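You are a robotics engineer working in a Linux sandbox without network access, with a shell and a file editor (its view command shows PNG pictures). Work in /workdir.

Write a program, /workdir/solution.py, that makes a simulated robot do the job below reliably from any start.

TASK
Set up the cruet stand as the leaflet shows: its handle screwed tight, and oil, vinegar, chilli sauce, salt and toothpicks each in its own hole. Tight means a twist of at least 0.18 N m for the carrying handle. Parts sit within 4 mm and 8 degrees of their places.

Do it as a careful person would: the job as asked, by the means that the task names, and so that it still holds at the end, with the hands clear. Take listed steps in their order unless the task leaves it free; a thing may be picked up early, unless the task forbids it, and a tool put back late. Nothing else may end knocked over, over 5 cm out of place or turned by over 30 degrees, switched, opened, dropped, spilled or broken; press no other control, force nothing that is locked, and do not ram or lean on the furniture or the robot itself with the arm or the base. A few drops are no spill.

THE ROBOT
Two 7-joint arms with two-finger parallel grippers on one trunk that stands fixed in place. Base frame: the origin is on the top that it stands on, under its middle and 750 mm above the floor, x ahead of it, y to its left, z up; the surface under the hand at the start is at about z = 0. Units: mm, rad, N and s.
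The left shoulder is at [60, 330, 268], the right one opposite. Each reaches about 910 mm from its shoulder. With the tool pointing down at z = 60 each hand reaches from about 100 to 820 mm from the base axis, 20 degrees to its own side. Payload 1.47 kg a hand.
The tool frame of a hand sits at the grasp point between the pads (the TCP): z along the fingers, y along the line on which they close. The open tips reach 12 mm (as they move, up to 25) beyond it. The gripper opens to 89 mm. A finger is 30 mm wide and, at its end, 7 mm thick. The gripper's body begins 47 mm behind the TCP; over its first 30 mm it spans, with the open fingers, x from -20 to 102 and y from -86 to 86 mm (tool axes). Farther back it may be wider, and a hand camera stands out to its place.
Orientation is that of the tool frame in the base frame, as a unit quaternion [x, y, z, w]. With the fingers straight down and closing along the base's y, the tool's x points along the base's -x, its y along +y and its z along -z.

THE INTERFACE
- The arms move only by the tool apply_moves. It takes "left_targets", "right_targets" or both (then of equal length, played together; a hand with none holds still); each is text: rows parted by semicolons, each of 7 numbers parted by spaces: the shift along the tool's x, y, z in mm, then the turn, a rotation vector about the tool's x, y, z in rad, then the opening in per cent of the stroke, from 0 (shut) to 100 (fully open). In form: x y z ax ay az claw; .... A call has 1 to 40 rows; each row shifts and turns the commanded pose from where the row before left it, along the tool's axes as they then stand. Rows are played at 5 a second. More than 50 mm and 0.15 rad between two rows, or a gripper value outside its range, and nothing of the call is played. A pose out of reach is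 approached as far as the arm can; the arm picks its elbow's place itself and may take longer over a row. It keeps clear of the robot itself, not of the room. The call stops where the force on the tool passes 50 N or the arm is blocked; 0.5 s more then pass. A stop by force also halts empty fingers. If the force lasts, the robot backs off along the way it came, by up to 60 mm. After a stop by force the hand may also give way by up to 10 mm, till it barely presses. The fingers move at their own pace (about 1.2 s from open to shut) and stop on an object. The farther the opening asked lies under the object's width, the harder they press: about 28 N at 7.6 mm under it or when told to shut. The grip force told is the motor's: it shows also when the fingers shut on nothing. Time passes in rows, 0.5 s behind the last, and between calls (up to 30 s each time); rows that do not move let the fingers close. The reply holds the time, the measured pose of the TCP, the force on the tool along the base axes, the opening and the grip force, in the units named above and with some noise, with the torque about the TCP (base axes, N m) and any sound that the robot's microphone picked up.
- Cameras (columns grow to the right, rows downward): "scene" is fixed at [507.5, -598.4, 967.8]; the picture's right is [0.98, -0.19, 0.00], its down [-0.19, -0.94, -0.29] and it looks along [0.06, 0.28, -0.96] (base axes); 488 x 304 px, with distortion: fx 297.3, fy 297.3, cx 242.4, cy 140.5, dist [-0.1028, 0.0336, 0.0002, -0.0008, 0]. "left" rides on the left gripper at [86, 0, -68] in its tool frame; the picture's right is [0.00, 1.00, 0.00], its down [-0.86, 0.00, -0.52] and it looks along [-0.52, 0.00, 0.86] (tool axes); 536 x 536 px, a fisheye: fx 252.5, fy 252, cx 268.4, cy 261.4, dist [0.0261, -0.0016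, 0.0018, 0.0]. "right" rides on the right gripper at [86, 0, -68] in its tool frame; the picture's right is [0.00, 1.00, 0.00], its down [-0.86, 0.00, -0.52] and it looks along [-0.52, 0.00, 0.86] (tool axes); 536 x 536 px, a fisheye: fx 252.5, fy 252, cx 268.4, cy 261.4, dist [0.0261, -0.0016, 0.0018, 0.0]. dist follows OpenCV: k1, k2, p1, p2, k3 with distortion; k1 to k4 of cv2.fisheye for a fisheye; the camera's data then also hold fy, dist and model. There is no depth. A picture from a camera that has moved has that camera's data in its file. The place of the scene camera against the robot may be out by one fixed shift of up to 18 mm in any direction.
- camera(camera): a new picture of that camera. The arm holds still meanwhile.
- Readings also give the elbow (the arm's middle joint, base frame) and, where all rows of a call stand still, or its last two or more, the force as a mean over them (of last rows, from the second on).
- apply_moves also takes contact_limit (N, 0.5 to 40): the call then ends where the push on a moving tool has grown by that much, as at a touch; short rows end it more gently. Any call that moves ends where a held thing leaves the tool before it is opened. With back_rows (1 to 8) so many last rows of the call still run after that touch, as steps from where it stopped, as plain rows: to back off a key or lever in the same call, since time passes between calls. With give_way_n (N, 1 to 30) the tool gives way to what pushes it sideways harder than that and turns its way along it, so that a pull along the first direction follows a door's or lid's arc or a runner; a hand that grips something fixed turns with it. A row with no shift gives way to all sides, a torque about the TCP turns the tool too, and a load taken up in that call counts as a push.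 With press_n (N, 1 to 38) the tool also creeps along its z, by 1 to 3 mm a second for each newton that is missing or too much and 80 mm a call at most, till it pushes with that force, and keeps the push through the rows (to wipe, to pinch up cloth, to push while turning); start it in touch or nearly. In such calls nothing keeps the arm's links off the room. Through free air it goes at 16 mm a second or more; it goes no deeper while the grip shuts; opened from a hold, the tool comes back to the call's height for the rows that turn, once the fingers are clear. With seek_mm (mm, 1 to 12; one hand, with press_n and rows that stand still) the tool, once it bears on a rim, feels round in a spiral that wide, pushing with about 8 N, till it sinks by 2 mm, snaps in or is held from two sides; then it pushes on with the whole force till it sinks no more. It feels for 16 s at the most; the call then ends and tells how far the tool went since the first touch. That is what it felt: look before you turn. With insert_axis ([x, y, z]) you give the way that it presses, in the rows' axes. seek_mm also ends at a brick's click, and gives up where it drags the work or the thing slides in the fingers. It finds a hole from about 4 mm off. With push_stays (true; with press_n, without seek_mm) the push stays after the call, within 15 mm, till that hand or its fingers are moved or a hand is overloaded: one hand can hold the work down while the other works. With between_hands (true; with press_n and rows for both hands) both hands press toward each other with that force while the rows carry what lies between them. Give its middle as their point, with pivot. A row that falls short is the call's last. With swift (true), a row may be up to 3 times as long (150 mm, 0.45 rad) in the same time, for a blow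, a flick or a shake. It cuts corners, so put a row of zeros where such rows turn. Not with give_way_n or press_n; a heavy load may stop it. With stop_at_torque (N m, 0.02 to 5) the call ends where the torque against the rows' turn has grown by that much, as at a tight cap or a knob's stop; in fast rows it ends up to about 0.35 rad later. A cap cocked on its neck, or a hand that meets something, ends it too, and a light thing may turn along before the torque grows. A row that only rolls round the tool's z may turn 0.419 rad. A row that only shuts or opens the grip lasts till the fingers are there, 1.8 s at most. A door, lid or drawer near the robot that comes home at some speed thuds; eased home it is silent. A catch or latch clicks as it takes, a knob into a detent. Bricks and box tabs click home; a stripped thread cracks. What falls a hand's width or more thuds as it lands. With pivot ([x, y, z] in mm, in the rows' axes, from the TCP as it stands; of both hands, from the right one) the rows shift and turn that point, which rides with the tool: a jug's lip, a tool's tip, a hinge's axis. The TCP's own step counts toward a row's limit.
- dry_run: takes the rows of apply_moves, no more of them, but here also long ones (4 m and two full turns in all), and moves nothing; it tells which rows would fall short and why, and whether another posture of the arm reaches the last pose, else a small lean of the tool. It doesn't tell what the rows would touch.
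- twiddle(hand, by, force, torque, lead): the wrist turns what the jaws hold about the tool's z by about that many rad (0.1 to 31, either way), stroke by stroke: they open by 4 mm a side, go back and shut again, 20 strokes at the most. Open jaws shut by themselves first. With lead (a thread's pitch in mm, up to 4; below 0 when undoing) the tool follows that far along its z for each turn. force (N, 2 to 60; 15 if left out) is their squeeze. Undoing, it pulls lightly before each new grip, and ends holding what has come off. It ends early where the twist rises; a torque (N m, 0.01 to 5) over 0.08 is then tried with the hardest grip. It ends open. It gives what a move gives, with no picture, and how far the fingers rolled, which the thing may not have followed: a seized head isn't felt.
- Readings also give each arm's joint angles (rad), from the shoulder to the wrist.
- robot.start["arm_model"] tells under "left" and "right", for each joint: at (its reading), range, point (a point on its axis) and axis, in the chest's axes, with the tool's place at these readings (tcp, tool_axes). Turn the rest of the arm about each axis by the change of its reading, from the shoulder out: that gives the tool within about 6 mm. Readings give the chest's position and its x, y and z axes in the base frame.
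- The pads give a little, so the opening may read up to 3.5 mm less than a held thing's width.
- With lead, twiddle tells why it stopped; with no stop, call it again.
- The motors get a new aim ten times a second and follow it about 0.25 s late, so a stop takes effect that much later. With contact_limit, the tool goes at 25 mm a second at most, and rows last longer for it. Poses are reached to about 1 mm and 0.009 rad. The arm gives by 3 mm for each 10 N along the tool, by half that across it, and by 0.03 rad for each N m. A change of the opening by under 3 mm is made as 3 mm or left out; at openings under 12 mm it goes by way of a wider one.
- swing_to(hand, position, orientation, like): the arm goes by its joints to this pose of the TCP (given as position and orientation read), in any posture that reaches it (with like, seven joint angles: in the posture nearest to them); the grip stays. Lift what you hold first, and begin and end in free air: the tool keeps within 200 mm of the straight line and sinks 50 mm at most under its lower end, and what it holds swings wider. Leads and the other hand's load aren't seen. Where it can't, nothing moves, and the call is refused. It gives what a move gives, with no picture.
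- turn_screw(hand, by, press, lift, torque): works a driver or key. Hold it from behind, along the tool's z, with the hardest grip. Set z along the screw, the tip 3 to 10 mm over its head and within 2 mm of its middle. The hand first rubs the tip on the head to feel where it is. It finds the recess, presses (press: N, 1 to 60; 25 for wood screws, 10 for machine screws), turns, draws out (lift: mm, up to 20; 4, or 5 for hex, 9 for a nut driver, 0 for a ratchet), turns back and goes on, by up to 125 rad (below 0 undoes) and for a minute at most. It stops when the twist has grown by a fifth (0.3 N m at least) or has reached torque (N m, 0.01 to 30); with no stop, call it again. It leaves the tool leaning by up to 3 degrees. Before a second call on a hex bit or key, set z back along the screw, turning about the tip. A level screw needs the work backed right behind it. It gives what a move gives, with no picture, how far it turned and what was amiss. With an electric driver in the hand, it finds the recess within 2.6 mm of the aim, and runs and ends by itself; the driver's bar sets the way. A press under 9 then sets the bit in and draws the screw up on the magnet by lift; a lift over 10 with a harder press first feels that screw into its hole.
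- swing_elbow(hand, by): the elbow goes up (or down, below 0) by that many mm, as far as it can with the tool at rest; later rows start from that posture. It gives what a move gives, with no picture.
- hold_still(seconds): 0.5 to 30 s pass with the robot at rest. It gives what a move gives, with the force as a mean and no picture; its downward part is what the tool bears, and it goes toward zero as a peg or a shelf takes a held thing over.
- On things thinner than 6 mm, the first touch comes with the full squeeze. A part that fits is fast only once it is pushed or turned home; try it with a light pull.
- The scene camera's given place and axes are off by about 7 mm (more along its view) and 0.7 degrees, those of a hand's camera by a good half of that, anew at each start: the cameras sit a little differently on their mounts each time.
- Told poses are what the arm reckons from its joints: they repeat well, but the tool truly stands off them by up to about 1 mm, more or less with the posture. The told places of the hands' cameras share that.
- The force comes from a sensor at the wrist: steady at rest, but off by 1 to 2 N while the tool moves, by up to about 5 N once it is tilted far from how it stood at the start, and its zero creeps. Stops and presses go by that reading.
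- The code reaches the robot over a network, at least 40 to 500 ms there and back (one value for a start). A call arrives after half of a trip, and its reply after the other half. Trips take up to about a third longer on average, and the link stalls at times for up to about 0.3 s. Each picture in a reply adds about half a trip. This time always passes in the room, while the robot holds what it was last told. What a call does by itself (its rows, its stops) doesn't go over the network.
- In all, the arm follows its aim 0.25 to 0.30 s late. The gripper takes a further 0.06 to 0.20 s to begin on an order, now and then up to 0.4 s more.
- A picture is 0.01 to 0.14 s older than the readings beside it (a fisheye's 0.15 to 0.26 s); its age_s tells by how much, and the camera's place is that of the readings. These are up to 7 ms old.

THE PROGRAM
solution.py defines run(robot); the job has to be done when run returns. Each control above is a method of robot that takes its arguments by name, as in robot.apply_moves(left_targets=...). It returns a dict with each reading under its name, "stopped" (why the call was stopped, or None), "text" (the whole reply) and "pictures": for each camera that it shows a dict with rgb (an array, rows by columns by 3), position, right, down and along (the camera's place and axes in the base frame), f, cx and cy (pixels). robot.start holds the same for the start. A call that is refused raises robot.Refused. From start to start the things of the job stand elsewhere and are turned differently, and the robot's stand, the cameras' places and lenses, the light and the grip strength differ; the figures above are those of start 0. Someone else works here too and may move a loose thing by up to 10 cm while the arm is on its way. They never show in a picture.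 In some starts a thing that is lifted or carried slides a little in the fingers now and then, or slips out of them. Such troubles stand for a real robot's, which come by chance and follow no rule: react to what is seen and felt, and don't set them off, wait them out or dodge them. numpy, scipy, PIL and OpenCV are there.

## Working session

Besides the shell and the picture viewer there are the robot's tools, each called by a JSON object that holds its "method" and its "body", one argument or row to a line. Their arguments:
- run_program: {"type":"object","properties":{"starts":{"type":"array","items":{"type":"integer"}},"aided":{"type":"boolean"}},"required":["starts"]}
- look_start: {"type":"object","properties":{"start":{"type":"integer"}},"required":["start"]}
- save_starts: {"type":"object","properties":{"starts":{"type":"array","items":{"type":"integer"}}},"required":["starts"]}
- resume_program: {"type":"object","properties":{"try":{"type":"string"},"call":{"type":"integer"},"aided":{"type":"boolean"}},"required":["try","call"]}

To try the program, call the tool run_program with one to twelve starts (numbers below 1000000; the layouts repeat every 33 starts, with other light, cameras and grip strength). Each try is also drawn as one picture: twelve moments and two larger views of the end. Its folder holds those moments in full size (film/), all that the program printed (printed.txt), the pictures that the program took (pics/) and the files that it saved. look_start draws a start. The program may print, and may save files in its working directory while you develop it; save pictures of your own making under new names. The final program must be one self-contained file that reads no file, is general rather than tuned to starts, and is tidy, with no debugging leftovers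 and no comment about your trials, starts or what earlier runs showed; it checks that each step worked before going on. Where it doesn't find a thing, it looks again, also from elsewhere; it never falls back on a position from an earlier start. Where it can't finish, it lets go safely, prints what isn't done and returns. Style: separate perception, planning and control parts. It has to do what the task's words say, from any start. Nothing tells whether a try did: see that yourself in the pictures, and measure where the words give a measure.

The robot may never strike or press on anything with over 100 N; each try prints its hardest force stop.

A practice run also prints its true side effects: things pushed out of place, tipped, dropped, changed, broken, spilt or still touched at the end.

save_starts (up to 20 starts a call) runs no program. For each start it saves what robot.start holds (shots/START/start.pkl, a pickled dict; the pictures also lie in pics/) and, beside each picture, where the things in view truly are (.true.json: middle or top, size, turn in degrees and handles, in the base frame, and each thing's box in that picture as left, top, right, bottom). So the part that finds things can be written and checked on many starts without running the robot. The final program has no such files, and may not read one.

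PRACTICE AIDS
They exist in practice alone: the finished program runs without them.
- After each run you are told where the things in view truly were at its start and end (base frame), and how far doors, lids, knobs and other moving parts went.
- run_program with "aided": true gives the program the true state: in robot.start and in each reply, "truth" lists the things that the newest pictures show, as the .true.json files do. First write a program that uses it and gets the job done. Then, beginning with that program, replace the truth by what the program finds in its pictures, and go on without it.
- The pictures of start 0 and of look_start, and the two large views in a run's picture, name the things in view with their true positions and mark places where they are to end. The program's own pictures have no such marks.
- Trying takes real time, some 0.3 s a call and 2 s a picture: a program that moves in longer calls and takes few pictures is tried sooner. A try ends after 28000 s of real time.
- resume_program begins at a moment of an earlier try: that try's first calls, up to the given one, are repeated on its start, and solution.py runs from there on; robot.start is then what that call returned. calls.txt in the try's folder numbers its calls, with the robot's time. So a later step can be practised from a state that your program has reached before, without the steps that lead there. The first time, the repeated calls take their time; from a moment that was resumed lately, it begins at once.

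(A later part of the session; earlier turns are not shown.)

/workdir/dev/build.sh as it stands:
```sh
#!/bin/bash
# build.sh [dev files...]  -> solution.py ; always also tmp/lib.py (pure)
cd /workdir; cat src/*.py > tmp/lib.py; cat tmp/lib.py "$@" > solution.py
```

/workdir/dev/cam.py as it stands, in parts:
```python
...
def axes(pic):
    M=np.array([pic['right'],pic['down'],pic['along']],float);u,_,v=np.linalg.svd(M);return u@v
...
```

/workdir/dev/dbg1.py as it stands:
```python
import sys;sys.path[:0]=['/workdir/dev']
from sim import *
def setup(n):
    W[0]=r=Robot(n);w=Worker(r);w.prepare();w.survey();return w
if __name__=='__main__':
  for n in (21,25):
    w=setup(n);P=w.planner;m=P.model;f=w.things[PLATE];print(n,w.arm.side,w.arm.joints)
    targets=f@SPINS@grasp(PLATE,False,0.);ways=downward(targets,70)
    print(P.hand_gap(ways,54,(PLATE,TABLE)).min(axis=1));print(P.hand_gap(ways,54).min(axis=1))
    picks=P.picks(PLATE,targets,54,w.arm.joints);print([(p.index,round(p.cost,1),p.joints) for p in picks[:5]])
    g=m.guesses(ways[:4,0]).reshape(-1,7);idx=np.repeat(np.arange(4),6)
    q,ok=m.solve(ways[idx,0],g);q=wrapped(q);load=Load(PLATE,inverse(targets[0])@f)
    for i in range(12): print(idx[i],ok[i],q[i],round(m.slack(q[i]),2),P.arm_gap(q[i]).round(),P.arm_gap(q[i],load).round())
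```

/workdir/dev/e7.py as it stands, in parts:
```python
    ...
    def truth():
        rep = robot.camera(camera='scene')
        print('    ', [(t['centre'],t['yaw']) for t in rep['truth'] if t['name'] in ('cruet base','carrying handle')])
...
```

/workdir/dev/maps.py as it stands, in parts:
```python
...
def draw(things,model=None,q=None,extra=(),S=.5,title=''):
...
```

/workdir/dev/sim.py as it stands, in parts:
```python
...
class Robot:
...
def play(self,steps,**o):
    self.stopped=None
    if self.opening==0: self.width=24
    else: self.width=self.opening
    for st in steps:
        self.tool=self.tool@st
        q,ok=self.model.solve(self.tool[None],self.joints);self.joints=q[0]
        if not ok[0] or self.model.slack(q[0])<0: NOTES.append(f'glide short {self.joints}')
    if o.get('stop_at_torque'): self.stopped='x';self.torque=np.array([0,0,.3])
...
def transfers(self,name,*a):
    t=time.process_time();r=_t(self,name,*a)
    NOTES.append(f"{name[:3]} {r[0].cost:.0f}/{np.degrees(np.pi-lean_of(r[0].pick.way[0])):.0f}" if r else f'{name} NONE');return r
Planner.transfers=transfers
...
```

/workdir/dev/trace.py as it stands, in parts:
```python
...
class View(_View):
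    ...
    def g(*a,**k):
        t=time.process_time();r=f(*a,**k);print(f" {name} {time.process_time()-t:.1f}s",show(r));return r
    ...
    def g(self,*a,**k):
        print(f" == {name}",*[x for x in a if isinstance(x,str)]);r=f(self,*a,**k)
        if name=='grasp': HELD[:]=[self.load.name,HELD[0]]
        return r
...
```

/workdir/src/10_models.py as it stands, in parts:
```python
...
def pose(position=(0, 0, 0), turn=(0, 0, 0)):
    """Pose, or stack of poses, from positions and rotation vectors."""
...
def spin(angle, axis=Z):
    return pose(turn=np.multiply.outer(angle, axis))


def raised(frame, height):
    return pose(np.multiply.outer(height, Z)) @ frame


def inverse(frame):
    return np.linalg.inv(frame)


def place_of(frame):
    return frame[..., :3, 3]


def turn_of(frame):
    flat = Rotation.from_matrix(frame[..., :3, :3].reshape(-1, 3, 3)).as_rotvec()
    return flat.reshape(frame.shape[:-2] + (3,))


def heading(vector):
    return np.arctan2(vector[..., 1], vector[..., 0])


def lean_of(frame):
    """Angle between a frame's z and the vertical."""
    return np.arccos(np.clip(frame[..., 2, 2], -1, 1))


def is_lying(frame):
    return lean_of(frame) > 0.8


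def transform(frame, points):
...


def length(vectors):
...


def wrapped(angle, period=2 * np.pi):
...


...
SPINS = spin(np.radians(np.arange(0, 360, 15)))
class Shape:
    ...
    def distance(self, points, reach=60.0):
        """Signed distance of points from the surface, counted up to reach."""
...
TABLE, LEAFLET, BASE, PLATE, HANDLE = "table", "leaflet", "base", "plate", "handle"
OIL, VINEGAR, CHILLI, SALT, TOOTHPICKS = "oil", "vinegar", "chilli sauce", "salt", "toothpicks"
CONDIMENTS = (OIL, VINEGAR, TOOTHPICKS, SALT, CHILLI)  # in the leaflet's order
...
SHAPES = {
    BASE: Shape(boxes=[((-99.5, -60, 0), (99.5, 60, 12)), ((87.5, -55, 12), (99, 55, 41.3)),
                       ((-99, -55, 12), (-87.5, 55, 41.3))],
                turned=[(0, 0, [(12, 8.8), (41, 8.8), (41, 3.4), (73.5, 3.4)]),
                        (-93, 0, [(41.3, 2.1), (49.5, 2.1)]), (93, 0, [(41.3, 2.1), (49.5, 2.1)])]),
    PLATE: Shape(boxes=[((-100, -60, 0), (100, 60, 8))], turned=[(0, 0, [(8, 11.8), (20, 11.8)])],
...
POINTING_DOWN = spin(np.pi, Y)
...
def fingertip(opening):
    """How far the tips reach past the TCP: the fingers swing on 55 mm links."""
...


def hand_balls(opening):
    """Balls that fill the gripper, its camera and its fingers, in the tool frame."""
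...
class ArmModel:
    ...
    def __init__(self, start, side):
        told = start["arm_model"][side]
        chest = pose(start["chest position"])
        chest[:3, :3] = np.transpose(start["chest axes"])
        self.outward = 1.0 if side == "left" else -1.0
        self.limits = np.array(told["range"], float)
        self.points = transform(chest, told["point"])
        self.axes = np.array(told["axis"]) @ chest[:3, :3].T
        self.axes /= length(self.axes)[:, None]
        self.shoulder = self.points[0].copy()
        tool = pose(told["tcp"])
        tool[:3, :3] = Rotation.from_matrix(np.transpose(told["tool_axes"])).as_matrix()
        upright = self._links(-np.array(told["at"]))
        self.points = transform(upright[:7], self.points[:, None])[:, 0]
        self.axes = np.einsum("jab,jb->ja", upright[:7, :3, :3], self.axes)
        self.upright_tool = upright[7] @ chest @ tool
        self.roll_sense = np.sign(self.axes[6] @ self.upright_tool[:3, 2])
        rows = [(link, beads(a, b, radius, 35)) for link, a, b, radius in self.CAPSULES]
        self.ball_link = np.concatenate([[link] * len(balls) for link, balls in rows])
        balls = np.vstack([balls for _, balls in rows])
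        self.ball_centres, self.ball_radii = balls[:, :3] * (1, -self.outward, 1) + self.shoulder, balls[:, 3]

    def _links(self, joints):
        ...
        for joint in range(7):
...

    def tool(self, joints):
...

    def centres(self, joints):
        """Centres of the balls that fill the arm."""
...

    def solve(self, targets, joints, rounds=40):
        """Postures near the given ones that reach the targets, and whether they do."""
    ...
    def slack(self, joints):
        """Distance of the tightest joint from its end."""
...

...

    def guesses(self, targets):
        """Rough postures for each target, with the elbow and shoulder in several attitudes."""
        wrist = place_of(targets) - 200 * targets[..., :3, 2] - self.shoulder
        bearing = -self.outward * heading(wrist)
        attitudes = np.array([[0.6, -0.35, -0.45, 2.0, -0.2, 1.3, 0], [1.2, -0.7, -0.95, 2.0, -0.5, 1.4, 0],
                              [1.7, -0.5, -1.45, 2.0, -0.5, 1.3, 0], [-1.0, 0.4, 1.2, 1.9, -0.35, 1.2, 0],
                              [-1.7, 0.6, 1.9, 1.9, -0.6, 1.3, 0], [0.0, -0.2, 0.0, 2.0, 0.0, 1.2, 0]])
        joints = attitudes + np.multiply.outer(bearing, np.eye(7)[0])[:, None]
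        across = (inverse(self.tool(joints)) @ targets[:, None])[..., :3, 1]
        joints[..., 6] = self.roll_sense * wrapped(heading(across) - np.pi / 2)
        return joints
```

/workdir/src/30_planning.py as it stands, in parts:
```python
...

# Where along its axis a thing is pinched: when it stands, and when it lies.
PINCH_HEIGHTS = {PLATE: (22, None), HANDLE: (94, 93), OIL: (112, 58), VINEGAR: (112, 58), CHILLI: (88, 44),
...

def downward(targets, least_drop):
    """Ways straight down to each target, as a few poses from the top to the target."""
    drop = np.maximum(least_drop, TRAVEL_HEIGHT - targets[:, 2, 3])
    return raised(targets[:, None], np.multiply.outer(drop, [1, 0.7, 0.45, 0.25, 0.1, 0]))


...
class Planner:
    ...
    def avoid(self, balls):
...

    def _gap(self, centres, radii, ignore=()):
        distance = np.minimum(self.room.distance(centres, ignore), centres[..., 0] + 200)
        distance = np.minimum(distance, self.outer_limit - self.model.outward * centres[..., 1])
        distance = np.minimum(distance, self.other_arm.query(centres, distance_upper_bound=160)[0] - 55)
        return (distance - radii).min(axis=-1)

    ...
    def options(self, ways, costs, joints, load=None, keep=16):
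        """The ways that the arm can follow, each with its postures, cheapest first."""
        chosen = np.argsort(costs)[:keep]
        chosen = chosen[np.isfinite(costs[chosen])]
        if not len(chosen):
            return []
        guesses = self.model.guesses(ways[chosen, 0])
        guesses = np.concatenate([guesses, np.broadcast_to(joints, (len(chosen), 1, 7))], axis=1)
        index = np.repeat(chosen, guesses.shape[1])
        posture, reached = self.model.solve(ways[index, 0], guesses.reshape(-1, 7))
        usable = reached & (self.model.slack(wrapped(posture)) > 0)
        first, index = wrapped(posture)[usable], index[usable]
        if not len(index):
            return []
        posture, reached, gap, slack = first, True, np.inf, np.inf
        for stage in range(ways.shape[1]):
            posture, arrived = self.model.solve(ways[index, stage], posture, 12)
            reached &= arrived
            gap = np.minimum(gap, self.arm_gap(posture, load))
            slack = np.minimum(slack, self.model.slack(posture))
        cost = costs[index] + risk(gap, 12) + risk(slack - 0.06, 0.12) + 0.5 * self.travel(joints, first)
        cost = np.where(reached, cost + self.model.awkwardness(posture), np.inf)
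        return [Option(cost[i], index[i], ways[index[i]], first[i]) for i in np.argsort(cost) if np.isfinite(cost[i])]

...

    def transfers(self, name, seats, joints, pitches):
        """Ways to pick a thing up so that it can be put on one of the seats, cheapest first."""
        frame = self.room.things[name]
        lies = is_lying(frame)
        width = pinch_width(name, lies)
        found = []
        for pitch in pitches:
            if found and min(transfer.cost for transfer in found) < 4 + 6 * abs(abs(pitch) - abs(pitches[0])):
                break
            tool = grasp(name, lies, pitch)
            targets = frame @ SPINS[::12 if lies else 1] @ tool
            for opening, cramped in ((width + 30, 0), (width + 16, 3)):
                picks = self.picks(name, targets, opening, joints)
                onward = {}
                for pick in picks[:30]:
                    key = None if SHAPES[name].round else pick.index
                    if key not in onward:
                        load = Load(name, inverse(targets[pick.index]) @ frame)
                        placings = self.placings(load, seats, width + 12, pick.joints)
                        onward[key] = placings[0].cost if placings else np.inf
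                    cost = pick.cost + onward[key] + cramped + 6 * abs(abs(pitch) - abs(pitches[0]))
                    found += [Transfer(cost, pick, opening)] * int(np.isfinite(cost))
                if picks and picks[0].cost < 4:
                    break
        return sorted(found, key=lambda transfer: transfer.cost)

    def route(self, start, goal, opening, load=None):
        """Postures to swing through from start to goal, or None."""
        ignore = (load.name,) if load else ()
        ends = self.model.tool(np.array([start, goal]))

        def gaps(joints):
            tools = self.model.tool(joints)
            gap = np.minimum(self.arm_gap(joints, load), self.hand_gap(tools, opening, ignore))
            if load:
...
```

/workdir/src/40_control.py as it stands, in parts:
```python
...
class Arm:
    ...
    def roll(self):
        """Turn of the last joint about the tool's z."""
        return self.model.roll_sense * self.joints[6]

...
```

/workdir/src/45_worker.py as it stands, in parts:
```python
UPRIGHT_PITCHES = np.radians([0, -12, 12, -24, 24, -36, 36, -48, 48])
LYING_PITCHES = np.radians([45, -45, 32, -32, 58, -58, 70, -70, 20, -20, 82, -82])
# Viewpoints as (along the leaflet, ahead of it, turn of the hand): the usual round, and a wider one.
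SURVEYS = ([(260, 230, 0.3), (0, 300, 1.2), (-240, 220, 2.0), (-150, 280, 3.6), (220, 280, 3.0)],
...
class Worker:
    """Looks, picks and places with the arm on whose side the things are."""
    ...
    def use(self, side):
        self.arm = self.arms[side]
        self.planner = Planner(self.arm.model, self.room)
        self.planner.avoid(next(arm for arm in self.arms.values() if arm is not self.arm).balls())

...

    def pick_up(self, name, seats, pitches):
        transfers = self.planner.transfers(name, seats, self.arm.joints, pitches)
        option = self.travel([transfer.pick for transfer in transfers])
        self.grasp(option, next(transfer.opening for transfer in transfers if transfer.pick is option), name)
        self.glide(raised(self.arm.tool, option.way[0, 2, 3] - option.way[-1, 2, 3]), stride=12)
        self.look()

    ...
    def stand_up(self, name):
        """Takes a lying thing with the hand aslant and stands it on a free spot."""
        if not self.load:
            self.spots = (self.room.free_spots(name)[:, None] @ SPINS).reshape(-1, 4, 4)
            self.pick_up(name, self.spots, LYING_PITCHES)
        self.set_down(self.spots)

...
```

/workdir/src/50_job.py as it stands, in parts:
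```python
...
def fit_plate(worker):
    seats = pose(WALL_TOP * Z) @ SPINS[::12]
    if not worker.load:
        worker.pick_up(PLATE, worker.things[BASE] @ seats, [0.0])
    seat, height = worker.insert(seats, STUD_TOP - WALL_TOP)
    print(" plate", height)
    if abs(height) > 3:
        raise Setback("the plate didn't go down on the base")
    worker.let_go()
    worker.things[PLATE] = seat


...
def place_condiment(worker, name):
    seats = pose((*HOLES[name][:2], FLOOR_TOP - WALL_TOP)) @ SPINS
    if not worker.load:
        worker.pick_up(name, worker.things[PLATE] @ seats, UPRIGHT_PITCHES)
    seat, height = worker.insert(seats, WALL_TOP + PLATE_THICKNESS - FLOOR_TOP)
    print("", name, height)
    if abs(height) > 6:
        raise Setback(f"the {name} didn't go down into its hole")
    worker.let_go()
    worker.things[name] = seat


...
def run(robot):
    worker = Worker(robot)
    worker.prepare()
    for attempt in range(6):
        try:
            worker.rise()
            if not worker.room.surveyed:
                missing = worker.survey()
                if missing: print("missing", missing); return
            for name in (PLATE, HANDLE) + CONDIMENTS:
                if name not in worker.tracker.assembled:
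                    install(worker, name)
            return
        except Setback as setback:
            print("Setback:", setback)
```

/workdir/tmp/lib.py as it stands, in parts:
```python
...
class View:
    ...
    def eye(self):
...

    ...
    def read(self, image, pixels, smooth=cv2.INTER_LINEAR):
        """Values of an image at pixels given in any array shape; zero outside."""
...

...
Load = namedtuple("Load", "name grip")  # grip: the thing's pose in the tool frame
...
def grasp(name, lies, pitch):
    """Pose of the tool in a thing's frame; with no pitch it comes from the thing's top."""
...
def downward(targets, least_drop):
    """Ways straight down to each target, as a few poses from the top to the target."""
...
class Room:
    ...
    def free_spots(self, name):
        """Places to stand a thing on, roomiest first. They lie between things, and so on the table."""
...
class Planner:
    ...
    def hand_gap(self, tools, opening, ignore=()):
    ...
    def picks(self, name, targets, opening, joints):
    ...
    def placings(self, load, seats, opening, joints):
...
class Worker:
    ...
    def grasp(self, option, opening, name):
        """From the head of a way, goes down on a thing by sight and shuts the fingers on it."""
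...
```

```bash
cd /workdir && cat > dev/dbg2.py <<'EOF'
import sys;sys.path[:0]=['/workdir/dev']
from dbg1 import *
def parts(P,q):
    m=P.model;link,r=m.ball_link,m.ball_radii;c=m.centres(q);out={}
    k=link>0
    for n,f in P.room.things.items():
        d=(SHAPES[n].distance(transform(inverse(f),c),100.)-r)[k];out[n[:3]]=(d.min(),link[k][d.argmin()])
    d=(c[:,0]+200-r)[k];out['back']=(d.min(),link[k][d.argmin()])
    d=(length(c[:,:2])-45-r)[k];out['trunk']=(d.min(),link[k][d.argmin()])
    d=(c[:,2]-r)[k];out['table']=(d.min(),link[k][d.argmin()])
    d=(P.other_arm.query(c)[0]-55-r)[k];out['other']=(d.min(),link[k][d.argmin()])
    hand=hand_balls(44);hand=hand[(hand[:,3]>20)|(hand[:,3]<5)];h=transform(m.tool(q),hand[:,:3])
    a=length(h[:,None]-c[link<5])-hand[:,3,None]-r[link<5];out['hand']=(a.min(),link[link<5][a.min(0).argmin()])
    a=length(c[link>4][:,None]-c[link<3])-r[link>4,None]-r[link<3];out['self']=(a.min(),link[link<3][a.min(0).argmin()])
    return {k:(round(v[0]),int(v[1])) for k,v in out.items() if v[0]<35}
def manifold(m,t,q0,n=60):
    rng=np.random.default_rng(1);g=rng.uniform(m.limits[:,0],m.limits[:,1],(600,7));g[:,3]=2;g[:,5]=1.2;g[:,4]*=.3
    q,ok=m.solve(np.broadcast_to(t,(600,4,4)),g,80);q=wrapped(q);q=q[ok&(m.slack(q)>0)];q=q[np.argsort(q[:,2])];out=[]
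    for x in q:
        if all(np.abs(x-o)[:4].max()>.3 for o in out): out.append(x)
    return out
if __name__=='__main__':
  for n in (21,25):
    w=setup(n);P=w.planner;m=P.model;f=w.things[PLATE]
    t=f@SPINS[1]@grasp(PLATE,False,0.)
    for tt in (raised(t,145),):
        print(n)
        for q in manifold(m,tt,None): print(q,parts(P,q))
EOF
python3 dev/dbg2.py
```

```text
21
[ 2.1  0.8 -3.   2.8  0.1  1.1  0.5] {}
[ 1.8  0.9 -2.8  2.8  0.3  1.2  0.3] {}
[ 1.5  1.  -2.5  2.8  0.6  1.3  0.1] {'lea': (27, 2)}
[ 1.2  1.3 -2.3  2.8  0.8  1.5 -0.2] {'lea': (-6, 2)}
[ 0.6  1.9 -2.3  2.7  1.1  2.2 -0.6] {'lea': (-42, 2)}
[ 0.9  1.6 -2.2  2.7  1.   1.9 -0.4] {'lea': (-44, 2)}
[ 0.8  0.6 -2.1  2.5 -2.6 -1.1  2.9] {}
[ 0.4 -1.6 -0.9  2.7 -1.   1.9  1.6] {'lea': (29, 2), 'back': (-44, 3)}
[ 0.7 -1.9 -0.9  2.7 -1.1  2.2  1.8] {'back': (4, 3)}
[ 0.2 -1.3 -0.9  2.8 -0.8  1.6  1.4] {'lea': (10, 2), 'back': (-55, 4)}
[ 0.1 -0.4 -0.8  2.4  2.8 -1.  -2.1] {'lea': (8, 2)}
[-0.1 -1.1 -0.7  2.8 -0.6  1.3  1.2] {'lea': (-5, 2), 'back': (-50, 4)}
[-0.4 -0.9 -0.4  2.8 -0.4  1.2  0.9] {'lea': (-5, 2), 'back': (-18, 4)}
[-0.8 -0.8 -0.1  2.8 -0.1  1.1  0.7] {'lea': (4, 2)}
[-1.1 -0.9  0.2  2.8  0.2  1.1  0.4] {'lea': (15, 2)}
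[-1.4 -0.9  0.5  2.8  0.4  1.2  0.2] {'lea': (26, 2)}
[-1.7 -0.3  0.7  2.4 -2.9 -1.  -2.8] {}
[-1.8 -1.1  0.7  2.8  0.7  1.4 -0. ] {'lea': (12, 2)}
[-2.6 -2.   0.8  2.7  1.1  2.3 -0.7] {'lea': (6, 2)}
[-2.1 -1.5  0.9  2.8  0.9  1.7 -0.3] {'lea': (-16, 3)}
[-2.1 -0.4  0.9  2.4 -2.8 -1.  -3. ] {}
[-2.5 -0.9  1.1  2.5 -2.4 -1.3  2.7] {}
[-2.7  1.6  2.2  2.7 -1.   1.9  1.6] {'back': (-44, 3)}
[-3.   1.3  2.3  2.8 -0.8  1.6  1.4] {'back': (-55, 4)}
[-2.4  2.   2.3  2.7 -1.1  2.2  1.8] {'back': (9, 3)}
[ 3.   1.1  2.4  2.8 -0.6  1.4  1.2] {'back': (-53, 4)}
[ 2.7  0.9  2.7  2.8 -0.4  1.2  0.9] {'back': (-21, 4)}
[ 2.4  0.8  3.   2.8 -0.1  1.1  0.7] {'back': (25, 4)}
25
[ 2.6  1.  -3.1  2.9  0.1  1.2  1.5] {'back': (-4, 4)}
[ 2.3  1.1 -2.8  2.9  0.3  1.3  1.3] {}
[ 1.9  1.2 -2.5  2.9  0.6  1.5  1. ] {'lea': (16, 3), 'trunk': (-31, 3)}
[ 1.6  1.5 -2.4  2.8  0.8  1.7  0.7] {'lea': (-24, 3), 'trunk': (-33, 4)}
[ 1.1  2.  -2.4  2.8  1.   2.2  0.3] {'lea': (-38, 4)}
[ 0.9 -1.7 -0.8  2.8 -0.9  2.   2.6] {'back': (33, 3)}
[ 1.2 -2.  -0.8  2.8 -1.   2.3  2.8] {}
[ 0.5 -1.4 -0.8  2.9 -0.7  1.6  2.4] {'back': (-22, 3)}
[ 0.2 -1.2 -0.6  2.9 -0.5  1.4  2.1] {'lea': (35, 2), 'back': (-34, 3)}
[-0.1 -1.1 -0.3  2.9 -0.3  1.3  1.8] {'back': (-34, 4)}
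[-0.4 -1.  -0.   2.9 -0.   1.2  1.6] {'lea': (30, 2), 'back': (-15, 4)}
[-0.7 -1.1  0.3  2.9  0.2  1.3  1.3] {'lea': (26, 2), 'back': (19, 4)}
[-1.  -1.2  0.5  2.9  0.5  1.4  1.1] {'lea': (24, 2), 'trunk': (-2, 3)}
[-1.3 -1.3  0.7  2.9  0.7  1.6  0.9] {'lea': (-2, 3), 'trunk': (-32, 3)}
[-2.  -2.   0.8  2.8  1.   2.2  0.3] {'lea': (-41, 4), 'hand': (17, 2)}
[-1.7 -1.6  0.8  2.8  0.9  1.8  0.6] {'lea': (-42, 3), 'trunk': (-2, 4), 'hand': (26, 2)}
[-2.  -0.9  0.9  2.6 -2.4 -1.3 -2.7] {'hand': (17, 2)}
[-2.3  1.8  2.3  2.8 -0.9  2.   2.6] {'hand': (20, 2)}
[-2.6  1.5  2.4  2.8 -0.8  1.7  2.4] {'back': (-18, 3), 'hand': (34, 2)}
[-2.   2.   2.4  2.8 -1.   2.3  2.9] {'hand': (17, 2)}
[-2.9  1.2  2.5  2.9 -0.6  1.4  2.1] {'back': (-33, 3)}
[ 3.1  1.1  2.8  2.9 -0.3  1.3  1.9] {'back': (-35, 4)}
```

```bash
cd /workdir && cat > dev/ed.py <<'EOF'
def sub(p,*pairs):
    p='/workdir/'+p;s=open(p).read()
    for a,b in zip(pairs[::2],pairs[1::2]):
        assert a in s,(p,a)
        s=s.replace(a,b)
    open(p,'w').write(s)
def between(p,a,b,new):
    p='/workdir/'+p;s=open(p).read();i=s.index(a);j=s.index(b,i) if b else len(s)
    open(p,'w').write(s[:i]+new+s[j:])
EOF
python3 - <<'EOF'
import sys;sys.path[:0]=['dev']
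from ed import *
between('src/10_models.py','    def guesses(self',None,'''    def guesses(self, targets):
        """Rough postures for each target, with the elbow swung round and the shoulder either way."""
        wrist = place_of(targets) - 200 * targets[:, :3, 2] - self.shoulder
        joints = np.tile([0, -0.2, 0, 2.0, 0, 0, 0], (len(targets), 1))
        joints[:, 0] = self.senses[0] * heading(wrist)
        joints = self.solve(targets, self._aimed(joints, targets), 6)[0]
        swivels = np.linspace(-1.4, 1.4, 9)[:, None] * (wrist / length(wrist)[:, None])[:, None]
        shoulder = self._angles(pose(turn=swivels) @ self._links(joints)[:, None, 3], 0)
        shoulder = np.concatenate([shoulder, wrapped(shoulder * (1, -1, 1) + (np.pi, 0, np.pi))], axis=1)
        joints = np.repeat(joints[:, None], shoulder.shape[1], axis=1)
        joints[..., :3] = shoulder
        return self._aimed(joints, targets[:, None])

    def _aimed(self, joints, targets):
        """The postures with the wrist set so that the tool is turned like the targets."""
        forearm = self._links(joints)[..., 4, :, :]
        return np.concatenate([joints[..., :4], self._angles(inverse(forearm) @ targets @ inverse(self.upright_tool), 4)], -1)

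    def _angles(self, frame, first):
        """Angles by which three joints in a row give a frame's turn."""
        senses = self.senses[first:first + 3]
        bend = senses[1] * frame[..., :2, 2], -senses[1] * frame[..., 2, :2]
        return np.stack([senses[0] * heading(bend[0]), lean_of(frame), -senses[2] * heading(bend[1])], axis=-1)
''')
sub('src/10_models.py','''        self.roll_sense = np.sign(self.axes[6] @ self.upright_tool[:3, 2])
''','''        self.senses = np.sign(self.axes.sum(axis=1))  # upright, the axes lie along z and y by turns
''')
sub('src/40_control.py','self.model.roll_sense','self.model.senses[6]')
sub('src/30_planning.py','''        posture, reached = self.model.solve(ways[index, 0], guesses.reshape(-1, 7))
''','''        guesses = guesses.reshape(-1, 7)
        hopeful = self.model.slack(guesses) > -0.2
        index = index[hopeful]
        posture, reached = self.model.solve(ways[index, 0], guesses[hopeful], 20)
''','''    def _gap(self''','''    def confine(self, joints):
        """Limits the first joint to the range in which the shoulder's bulge passes the leaflet."""
        bulge = np.argmax(self.model.ball_link == 2)
        for end, limit in enumerate(self.model.limits[0]):
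            postures = np.linspace(joints, np.r_[limit, joints[1:]], 100)
            gap = self.room.distance(self.model.centres(postures)[:, bulge], (TABLE,)) - self.model.ball_radii[bulge]
            blocked = gap < min(gap[0] - 1, 5)
            if blocked.any():
                self.model.limits[0, end] = postures[np.argmax(blocked), 0]

    def _gap(self''')
sub('src/45_worker.py','''        self.planner.avoid(''','''        self.planner.confine(self.arm.joints)
        self.planner.avoid(''')
EOF
dev/build.sh dev/trace.py; cat > /tmp/t.py <<'EOF'
import sys;sys.path[:0]=['/workdir/dev']
from dbg2 import *
for n in range(33):
    r=Robot(n);w=Worker(r);w.things[LEAFLET]=L=r.truth[LEAFLET];side='left' if L[1,2]>0 else 'right';w.use(side);m=w.arm.model
    print(n,side,'q',w.arm.joints[:3],'lim',m.limits[0],parts(w.planner,w.arm.joints))
    if n<2:
        print(m.axes.round(2).tolist(),m.upright_tool[:3,2])
        t=(r.truth[PLATE]@SPINS[3:4]@grasp(PLATE,False,0.3));g=m.guesses(t)[0];print(np.c_[g,length(place_of(m.tool(g))-place_of(t)),length(turn_of(m.tool(g)@inverse(t)))][::3])
EOF
python3 /tmp/t.py
```

```text
0 right q [ 1.  -1.3 -0.5] lim [0.2 3.1] {}
[[0.0, 0.0, 1.0], [0.0, 1.0, 0.0], [-0.0, -0.0, 1.0], [-0.0, 1.0, -0.0], [-0.0, 0.0, 1.0], [-0.0, 1.0, -0.0], [-0.0, 0.0, 1.0]] [-0.  0.  1.]
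[[  1.    1.2  -1.3   3.    2.1   1.3  -1.9  88.3   0. ]
 [  1.4   0.3  -1.9   3.    1.7   0.4  -2.1  59.3   0. ]
 [ -2.7   0.8   1.9   3.   -1.4   0.6   0.6 101.9   0. ]
 [ -2.1  -1.2   1.9   3.    2.1   1.3  -1.9  88.3   0. ]
 [ -1.8  -0.3   1.2   3.    1.7   0.4  -2.1  59.3   0. ]
 [  0.4  -0.8  -1.3   3.   -1.4   0.6   0.6 101.9   0. ]]
1 left q [ 1.  -1.1 -0.4] lim [0.2 3.1] {}
[[0.0, 0.0, -1.0], [0.0, 1.0, 0.0], [-0.0, -0.0, -1.0], [0.0, 1.0, -0.0], [-0.0, -0.0, -1.0], [0.0, 1.0, -0.0], [0.0, -0.0, -1.0]] [-0.  0.  1.]
[[-0.6  1.5  1.4  1.4 -1.7  1.6  2.4 54.9  0. ]
 [-0.1  0.9  0.5  1.4 -0.7  1.1  2.2  8.8  0. ]
 [ 0.8  1.  -0.9  1.4  0.5  1.   1.6  2.6  0. ]
 [ 2.6 -1.5 -1.7  1.4 -1.7  1.6  2.4 55.   0. ]
 [ 3.  -0.9 -2.7  1.4 -0.7  1.1  2.2  8.9  0. ]
 [-2.3 -1.   2.3  1.4  0.5  1.   1.6  2.6  0. ]]
2 left q [-1.  -0.3  0.5] lim [-3.1  3.1] {}
3 right q [-1.1 -0.5  0.4] lim [-3.1  3.1] {}
4 right q [-1.1 -0.3  0.7] lim [-3.1  3.1] {}
5 right q [ 0.9 -1.1 -0.4] lim [0.2 3.1] {}
6 left q [-0.7 -0.3  0.2] lim [-3.1  3.1] {}
7 right q [-1.1 -0.4  0.6] lim [-3.1 -0.5] {}
8 right q [ 1.1 -1.1 -0.6] lim [0.3 3.1] {}
9 left q [-1.3 -0.3  0. ] lim [-3.1  3.1] {}
10 left q [ 0.9 -1.1 -0.7] lim [0.2 3.1] {}
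11 left q [-1.5 -0.3 -0. ] lim [-3.1  3.1] {}
12 left q [-1.5 -0.3 -0. ] lim [-3.1  3.1] {}
13 right q [-1.3 -0.3  0.8] lim [-3.1  3.1] {}
14 right q [-0.9 -0.7  0.4] lim [-3.1  3.1] {}
15 left q [-0.7 -0.3  0.3] lim [-3.1 -0.7] {'lea': (17, 2)}
16 right q [ 1.  -0.9 -0.6] lim [0.2 3.1] {}
17 right q [ 1.2 -0.8 -1. ] lim [-3.1  3.1] {}
18 left q [-0.8 -0.3  0.3] lim [-3.1  3.1] {}
19 right q [-1.1 -0.4  0.8] lim [-3.1 -0.3] {}
20 left q [-1.5 -0.3 -0. ] lim [-3.1  3.1] {}
21 right q [ 1.8 -0.4 -1.7] lim [0.3 3.1] {}
22 right q [-1.3 -0.4  0.8] lim [-3.1  3.1] {}
23 left q [-1.5 -0.3 -0. ] lim [-3.1  3.1] {}
24 left q [-0.8 -0.3  0.3] lim [-3.1 -0.4] {}
25 right q [-1.  -0.5  0.9] lim [-3.1  3.1] {}
26 right q [-1.2 -0.3  0.8] lim [-3.1  3.1] {}
27 right q [-1.3 -0.3  0.8] lim [-3.1  3.1] {}
28 left q [-0.8 -0.7  0.5] lim [-3.1  3.1] {}
29 left q [-0.3 -0.6 -0.1] lim [-0.3  3.1] {'lea': (17, 2)}
30 right q [-1.1 -0.3  0.7] lim [-3.1  3.1] {}
31 left q [-1.  -0.4  0.4] lim [-3.1  3.1] {}
32 left q [-0.8 -0.6  0.4] lim [-3.1  3.1] {}
```

```bash
cd /workdir && sed -i 's/for attempt in range(6)/for attempt in range(2)/' src/50_job.py && dev/build.sh dev/trace.py; OMP_NUM_THREADS=1 timeout 570 python3 dev/sim.py | cut -c1-170
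```

```text
0 2s pla 7/0; handle NONE; Setback: no clear way was found; handle NONE; Setback: no clear way was found
1 13s pla 7/0; han 22/20; han 4/0; oil 5/0; vin 3/0; too 7/12; sal 9/0; chi 8/12
2 27s pla 7/0; han 9/20; han 3/0; oil 4/0; vin 5/0; too 7/12; sal 9/0; chi 9/12
3 79s pla 15/0; noroute; noroute; han 11/45; han 4/0; glide short [ 1.9 -2.  -0.9  2.7 -1.1  2.3 -1.2]; glide short [ 1.9 -2.1 -0.8  2.7 -1.1  2.3 -1.6]; glide short [ 2.
4 21s pla 8/0; han 21/8; han 3/0; oil 4/0; vin 3/0; too 10/12; sal 8/0; chi 9/12
5 19s pla 16/0; han 7/20; han 3/0; oil 6/12; vin 4/0; too 8/12; sal 8/0; chi 9/12
6 32s pla 8/0; han 11/8; han 3/0; oil 6/12; vin 5/0; too 7/12; sal 8/12; chi 10/24
7 13s pla 6/0; han 23/8; han 4/0; oil 4/0; vin 5/0; too 8/0; sal 9/0; chi 9/12
8 4s pla 10/0; handle NONE; Setback: no clear way was found; handle NONE; Setback: no clear way was found
9 25s pla 7/0; han 4/45; han 3/0; oil 4/0; vin 8/24; too 11/0; sal 8/0; chi 10/12
10 13s pla 8/0; han 5/45; han 3/0; oil 4/0; vin 4/0; too 7/12; sal 8/0; chi 8/12
11 36s pla 8/0; han 3/45; han 4/0; glide short [-3.1  0.7  2.6  2.8 -0.4  1.1  1.6]; glide short [-3.1  0.7  2.6  2.8 -0.4  1.1  1.6]; glide short [-3.1  0.7  2.6  2.8 -0
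12 20s pla 7/0; han 19/8; han 3/0; oil 4/0; vin 4/0; too 7/0; sal 10/12; chi 10/24
13 23s pla 6/0; han 18/8; han 3/0; oil 5/0; vin 3/0; too 8/12; sal 10/0; chi 11/12
14 26s pla 7/0; han 9/45; han 6/0; oil 4/0; vin 4/0; too 9/12; sal 8/0; chi 8/12
15 19s pla 7/0; han 14/20; han 4/0; oil 5/0; vin 3/0; too 7/12; sal 8/12; chi 8/12
16 15s pla 6/0; han 20/8; han 3/0; oil 4/0; vin 3/0; too 9/0; sal 9/0; chi 10/12
17 16s pla 11/0; han 4/45; han 3/0; oil 3/0; vin 3/0; too 7/12; sal 8/0; chi 7/12
18 21s pla 7/0; han 15/8; han 3/0; oil 4/0; vin 5/0; too 7/12; sal 10/12; chi 8/12
19 15s pla 9/0; han 4/45; han 3/0; oil 4/0; vin 4/0; too 7/0; sal 8/0; chi 7/12
20 3s pla 8/0; handle NONE; Setback: no clear way was found; handle NONE; Setback: no clear way was found
21 13s pla 14/0; han 9/8; han 4/0; oil 4/0; vin 5/0; too 8/12; sal 9/0; chi 8/12
22 19s noroute; pla 8/0; han 5/45; han 3/0; oil 5/0; vin 7/12; too 8/12; sal 8/0; chi 7/12
23 23s pla 8/0; han 3/45; han 3/0; oil 7/12; vin 4/0; too 8/12; sal 8/0; chi 8/12
24 19s pla 9/0; han 12/8; han 4/0; oil 6/24; vin 3/0; too 8/0; sal 10/0; chi 11/12
25 3s plate NONE; Setback: no clear way was found; plate NONE; Setback: no clear way was found
26 31s noroute; pla 6/0; han 10/20; han 3/0; oil 3/0; vin 4/0; too 9/12; sal 9/0; chi 9/12
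27 19s pla 14/0; han 17/8; han 4/0; oil 3/0; vin 4/0; too 8/0; sal 8/0; chi 8/12
28 20s pla 7/0; han 6/45; han 3/0; oil 3/0; vin 6/0; too 7/12; sal 8/0; chi 7/12
29 43s pla 8/0; han 5/32; han 3/0; oil 3/0; vin 3/0; too 8/12; sal 20/36; noroute; chi 9/12
30 23s pla 12/0; han 3/45; han 3/0; oil 6/0; vin 4/0; too 7/12; sal 9/0; chi 8/12
31 23s pla 7/0; han 6/45; han 3/0; oil 4/0; vin 3/0; too 11/24; sal 8/0; chi 9/12
32 5s pla 7/0; handle NONE; Setback: no clear way was found; handle NONE; Setback: no clear way was found
```

```bash
cd /workdir && cat > /tmp/t.py <<'EOF'
import sys;sys.path[:0]=['/workdir/dev']
from dbg2 import *
from maps import draw
ims=[]
for n in (0,8,20,32,1,4,7,16):
    w=setup(n);P=w.planner;w.things[PLATE]=raised(w.things[BASE],42);f=w.things[HANDLE]
    spots=w.room.free_spots(HANDLE);seats=(spots[:,None]@SPINS).reshape(-1,4,4);out=[]
    for pitch in np.radians([20,32,45,58,70,82,90,100]):
      o=[]
      for sg in (1,-1):
        t=f@SPINS[::12]@grasp(HANDLE,True,sg*pitch)
        ways=downward(t,70);b=P.hand_gap(ways,43,(HANDLE,TABLE)).min(axis=1);to=np.minimum(P.hand_gap(ways,43).min(axis=1),P.hand_gap(t,30,w.things))
        k=np.argmax(to);picks=P.picks(HANDLE,t,43,w.arm.joints)
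        load=Load(HANDLE,inverse(t[k])@f);pl=P.placings(load,seats,40,w.arm.joints)
        o.append(f"b{b[k]:.0f} t{to[k]:.0f} {picks[0].cost if picks else np.inf:.0f}/{pl[0].cost if pl else np.inf:.0f}")
      out.append(f"{np.degrees(pitch):.0f}:"+','.join(o))
    print(n,' | '.join(out))
    ims.append(draw(w.things,extra=list(place_of(spots))+[transform(f,[[0,0,95]])[0]],title=str(n)))
cv2.imwrite('/workdir/tmp/m.png',np.vstack([np.hstack(ims[i:i+4]) for i in range(0,len(ims),4)]))
EOF
python3 /tmp/t.py
```

```text
0 20:b-17 t-51 inf/2,b-17 t-17 inf/2 | 32:b-11 t-26 inf/2,b-11 t-11 inf/2 | 45:b-6 t-6 inf/2,b-6 t-6 inf/2 | 58:b-3 t-3 inf/2,b-3 t-3 inf/2 | 70:b-1 t-1 inf/2,b-1 t-1 inf/2 | 82:b-1 t-1 inf/2,b-1 t-1 inf/inf | 90:b-1 t-1 inf/2,b-1 t-1 inf/inf | 100:b-2 t-2 inf/inf,b-2 t-2 inf/inf
8 20:b-18 t-51 inf/2,b-18 t-18 inf/2 | 32:b-18 t-26 inf/2,b-18 t-18 inf/2 | 45:b-17 t-17 inf/2,b-17 t-17 inf/2 | 58:b-20 t-20 inf/2,b-20 t-20 inf/3 | 70:b-26 t-26 inf/3,b-26 t-26 inf/3 | 82:b-26 t-26 inf/5,b-26 t-26 inf/inf | 90:b-28 t-28 inf/11,b-26 t-26 inf/inf | 100:b-26 t-26 inf/inf,b-26 t-26 inf/inf
20 20:b-25 t-51 inf/2,b-27 t-27 inf/2 | 32:b-30 t-30 inf/2,b-28 t-28 inf/2 | 45:b-28 t-28 inf/2,b-27 t-27 inf/2 | 58:b-24 t-24 inf/2,b-23 t-23 inf/2 | 70:b-14 t-14 inf/3,b-15 t-15 inf/3 | 82:b-14 t-14 inf/4,b-7 t-7 inf/inf | 90:b-5 t-5 inf/4,b2 t2 inf/inf | 100:b6 t5 10/inf,b7 t5 8/inf
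32 20:b-3 t-51 inf/1,b-3 t-3 inf/2 | 32:b-7 t-26 inf/1,b-7 t-7 inf/2 | 45:b-14 t-14 inf/1,b-14 t-14 inf/2 | 58:b-17 t-17 inf/2,b-17 t-17 inf/2 | 70:b-12 t-12 inf/2,b-12 t-12 inf/2 | 82:b-4 t-4 inf/2,b-4 t-4 inf/inf | 90:b3 t3 13/2,b3 t3 13/inf | 100:b11 t5 7/inf,b11 t5 6/inf
1 20:b-68 t-68 inf/2,b-68 t-68 inf/2 | 32:b-52 t-52 inf/1,b-52 t-52 inf/2 | 45:b-49 t-49 inf/1,b-19 t-19 inf/2 | 58:b-40 t-40 inf/1,b6 t4 24/3 | 70:b-20 t-20 inf/5,b9 t4 12/4 | 82:b3 t3 16/6,b6 t5 11/inf | 90:b6 t6 11/11,b6 t6 11/inf | 100:b7 t5 10/inf,b7 t5 9/inf
4 20:b-31 t-51 inf/2,b-32 t-32 inf/2 | 32:b-26 t-26 inf/2,b-23 t-23 inf/2 | 45:b-16 t-16 inf/2,b-16 t-16 inf/2 | 58:b-2 t-2 inf/2,b-2 t-2 inf/2 | 70:b-3 t-3 inf/2,b-2 t-2 inf/2 | 82:b4 t4 11/2,b4 t4 11/inf | 90:b10 t7 7/2,b10 t7 7/inf | 100:b17 t5 4/inf,b17 t5 4/inf
7 20:b-36 t-51 inf/2,b-35 t-35 inf/2 | 32:b-29 t-29 inf/2,b-32 t-32 inf/2 | 45:b-24 t-24 inf/2,b-24 t-24 inf/3 | 58:b-15 t-15 inf/2,b-10 t-10 inf/4 | 70:b2 t2 14/3,b2 t2 14/4 | 82:b7 t5 9/7,b7 t5 9/inf | 90:b7 t7 9/29,b11 t7 6/inf | 100:b8 t5 8/inf,b8 t5 8/inf
16 20:b15 t-51 inf/2,b15 t-3 inf/2 | 32:b10 t-26 inf/2,b10 t6 inf/2 | 45:b3 t3 inf/2,b3 t3 inf/2 | 58:b-2 t-2 inf/2,b-2 t-2 inf/2 | 70:b-1 t-1 inf/2,b-1 t-1 inf/2 | 82:b4 t4 12/2,b4 t4 17/inf | 90:b8 t7 8/2,b8 t7 12/inf | 100:b15 t5 5/inf,b15 t5 8/inf
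```

View /workdir/tmp/m.png

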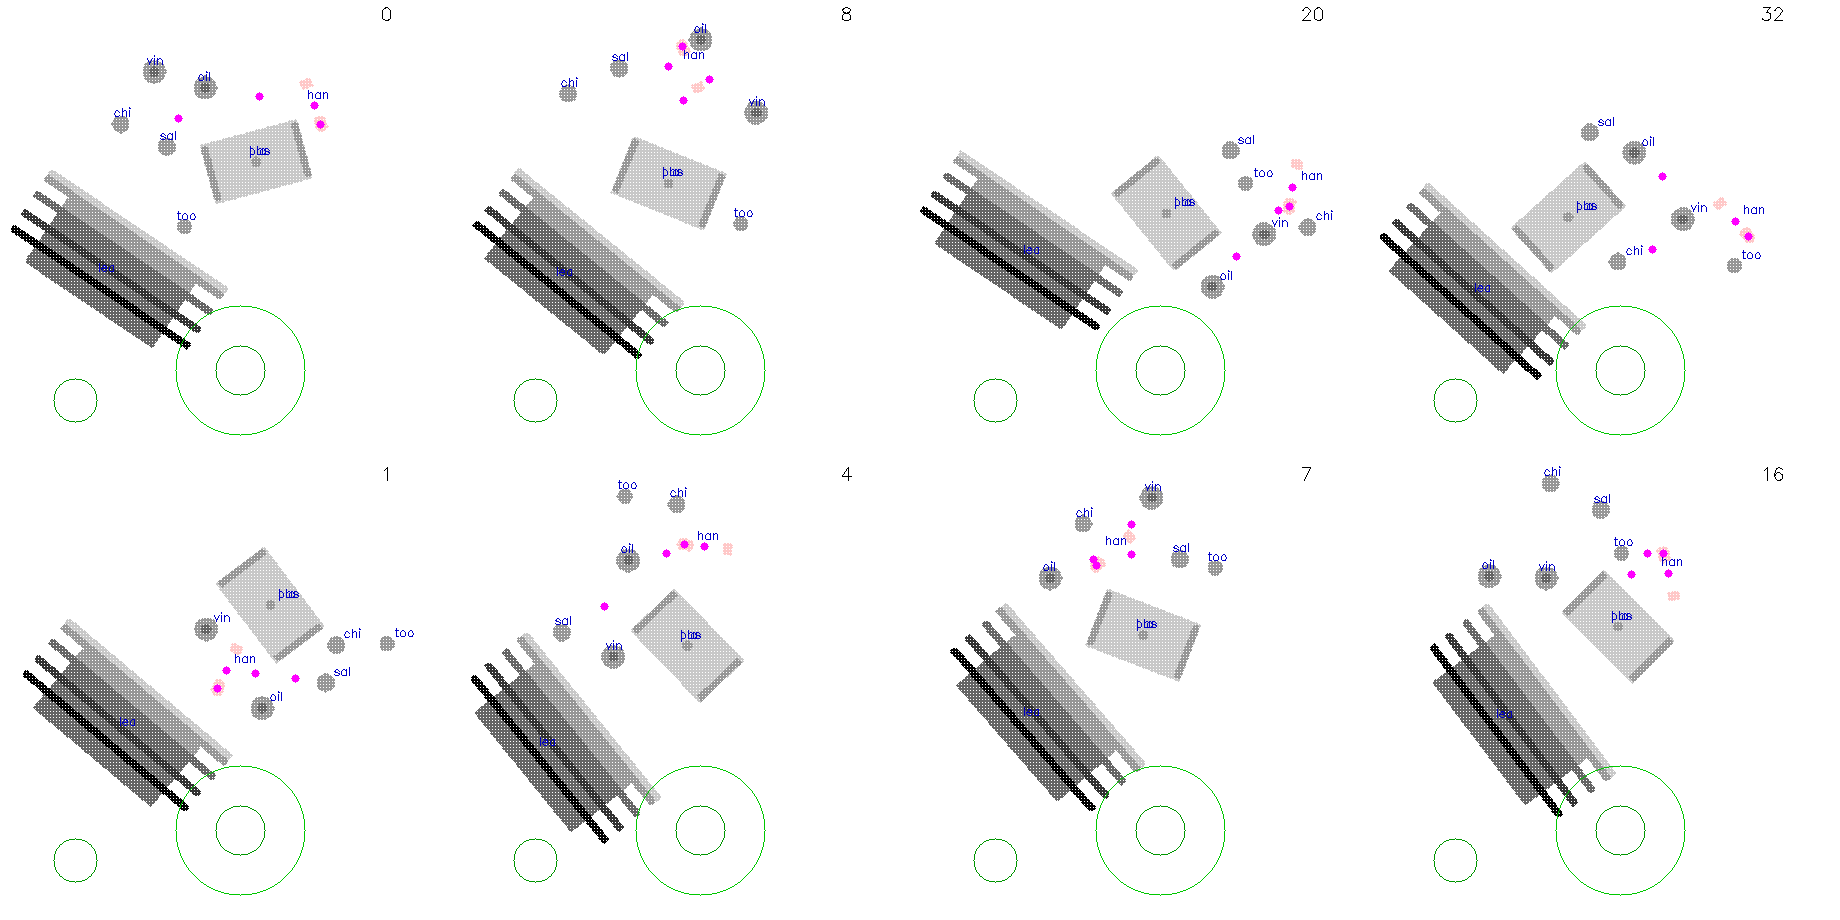

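```bash
cd /workdir && python3 - <<'EOF'
import sys;sys.path[:0]=['dev']
from ed import *
between('src/30_planning.py','# Where along its axis','def downward','''# Where along its axis a thing is pinched when it stands, and where when it lies.
PINCH_HEIGHTS = {PLATE: ([22], []), HANDLE: ([94], [93, 48, 36, 60]), OIL: ([112], [55]), VINEGAR: ([112], [55]),
                 CHILLI: ([88], [40]), SALT: ([60], [44]), TOOTHPICKS: ([64], [48])}

Grasp = namedtuple("Grasp", "handicap tool width")  # tool: its pose in the thing's frame
Load = namedtuple("Load", "name grip")  # grip: the thing's pose in the tool frame
Option = namedtuple("Option", "cost index way joints")  # joints: the posture at the way's first pose
Transfer = namedtuple("Transfer", "cost pick opening")


def grasps(name, lies):
    """Ways to pinch a thing, the best first. With no pitch the hand comes from the thing's top."""
    shape = SHAPES[name]
    if lies:
        pitches = [45, 32, 58, 70, 82, 92, 105, 120]
    else:
        pitches = [0, 12, 24, 36, 48] if name in CONDIMENTS else [0]
    found = []
    for rank, height in enumerate(PINCH_HEIGHTS[name][int(lies)]):
        width = 2 * np.interp(height, *shape.turned[0][1].T)
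        for pitch in np.radians(sorted({*pitches, *np.negative(pitches)})):
            slant = np.cos(pitch) * np.sign(pitch)
            pinch = (10.5 * slant, 0, fingertip(width) - shape.radius / 2) if lies else (0, 0, fingertip(width) - 12)
            tool = pose(height * Z) @ POINTING_DOWN @ spin(pitch, Y) @ pose(np.negative(pinch))
            if rank == 0 or abs(slant) < 0.6:  # the fingers have to pass the handle's thick ends
                found.append(Grasp(6 * abs(abs(pitch) - np.radians(pitches[0])) + rank, tool, width))
    return sorted(found, key=lambda grasp: grasp.handicap)


''')
between('src/30_planning.py','    def transfers(self','    def route(self','''    def transfers(self, name, seats, joints):
        """Ways to pick a thing up so that it can be put on one of the seats, cheapest first."""
        frame = self.room.things[name]
        found = []
        for grasp in grasps(name, is_lying(frame)):
            if any(transfer.cost < grasp.handicap + 6 for transfer in found):
                break
            targets = frame @ SPINS @ grasp.tool
            onward = {}
            for spare, cramped in ((30, 0), (18, 2), (11, 5)):
                picks = self.picks(name, targets, grasp.width + spare, joints)
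                for pick in picks[:60]:
                    key = None if SHAPES[name].round else pick.index
                    if key not in onward:
                        load = Load(name, inverse(targets[pick.index]) @ frame)
                        placings = self.placings(load, seats, grasp.width + 12, pick.joints)
                        onward[key] = placings[0].cost if placings else np.inf
                    cost = pick.cost + onward[key] + cramped + grasp.handicap
                    if np.isfinite(cost):
                        found.append(Transfer(cost, pick, grasp.width + spare))
                if picks and picks[0].cost < 5:
                    break
        return sorted(found, key=lambda transfer: transfer.cost)

''')
sub('src/30_planning.py','centres[..., 0] + 200','centres[..., 0] + 250')
between('src/45_worker.py','UPRIGHT_PITCHES','# Viewpoints as','')
sub('src/45_worker.py','seats, pitches):','seats):','self.arm.joints, pitches)','self.arm.joints)',', LYING_PITCHES)',')')
sub('src/50_job.py',', [0.0])',')',', UPRIGHT_PITCHES)',')')
sub('dev/sim.py','''        q,ok=self.model.solve(''','''        if length(place_of(st))<1e-6 and length(turn_of(st)[:2])<1e-6: self.joints=self.joints+np.eye(7)[6]*turn_of(st)[2]*self.model.senses[6]
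        q,ok=self.model.solve(''','''{np.degrees(np.pi-lean_of(r[0].pick.way[0])):.0f}"''','''{np.degrees(np.pi-lean_of(r[0].pick.way[0])):.0f}/{r[0].opening:.0f}"''')
EOF
dev/build.sh dev/trace.py; OMP_NUM_THREADS=1 timeout 570 python3 dev/sim.py 0 1 3 4 7 8 11 12 15 16 18 20 25 27 29 32| cut -c1-170
```

```text
0 114s pla 7/0/54; han 15/17/27; noroute; noroute; noroute; noroute; Setback: no clear way was found; noroute; noroute; noroute; noroute; Setback: no clear way was found
1 23s pla 7/0/54; han 19/15/57; han 4/0/57; oil 5/0/52; vin 3/0/52; too 7/0/58; sal 8/0/64; chi 8/12/52
3 35s pla 15/0/54; han 10/45/45; han 4/0/57; oil 4/0/52; vin 5/0/52; too 17/0/58; sal 10/0/64; chi 16/12/52
4 18s pla 8/0/54; han 10/32/39; han 3/0/57; oil 4/0/52; vin 3/0/52; too 7/12/58; sal 8/12/64; chi 8/12/52
7 29s pla 6/0/54; han 17/32/39; han 3/0/57; oil 4/0/52; vin 5/0/52; too 8/0/58; sal 9/0/64; chi 9/12/52
8 24s pla 10/0/54; handle NONE; Setback: no clear way was found; handle NONE; Setback: no clear way was found
11 69s pla 8/0/54; han 3/45/57; han 4/0/57; oil 7/0/52; vin 8/24/52; too 9/12/58; sal 15/0/64; noroute; chi 12/24/52
12 22s pla 7/0/54; han 9/20/39; han 3/0/57; oil 4/0/52; vin 4/0/52; too 7/0/58; sal 10/12/64; chi 10/12/52
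15 19s pla 7/0/54; han 14/20/57; han 4/0/57; oil 4/0/52; vin 3/0/52; too 7/12/58; sal 8/12/64; chi 8/12/52
16 18s pla 6/0/54; han 8/32/39; han 3/0/57; oil 4/0/52; vin 3/0/52; too 9/0/58; sal 9/0/64; chi 10/12/52
18 23s pla 7/0/54; han 8/32/39; han 3/0/57; oil 3/0/52; vin 5/0/52; too 7/12/58; sal 10/12/64; chi 8/12/52
20 45s pla 8/0/54; han 21/8/39; han 5/0/57; oil 6/12/52; vin 4/0/52; too 7/12/58; sal 10/0/64; chi 9/12/52
25 19s pla 17/0/54; han 10/20/57; han 4/0/57; oil 4/0/52; vin 3/0/52; too 7/12/58; sal 8/0/64; chi 7/12/52
27 27s pla 11/0/54; han 14/2/57; han 4/0/57; oil 3/0/52; vin 5/0/52; too 8/0/58; sal 8/0/64; chi 8/12/52
29 30s pla 8/0/54; han 5/32/57; han 3/0/57; oil 3/0/52; vin 3/0/52; too 8/12/58; sal 20/36/64; chi 9/12/52
32 21s pla 7/0/54; han 10/20/39; han 4/0/57; oil 3/0/52; vin 4/0/52; too 10/0/58; sal 8/0/64; chi 10/12/52
```

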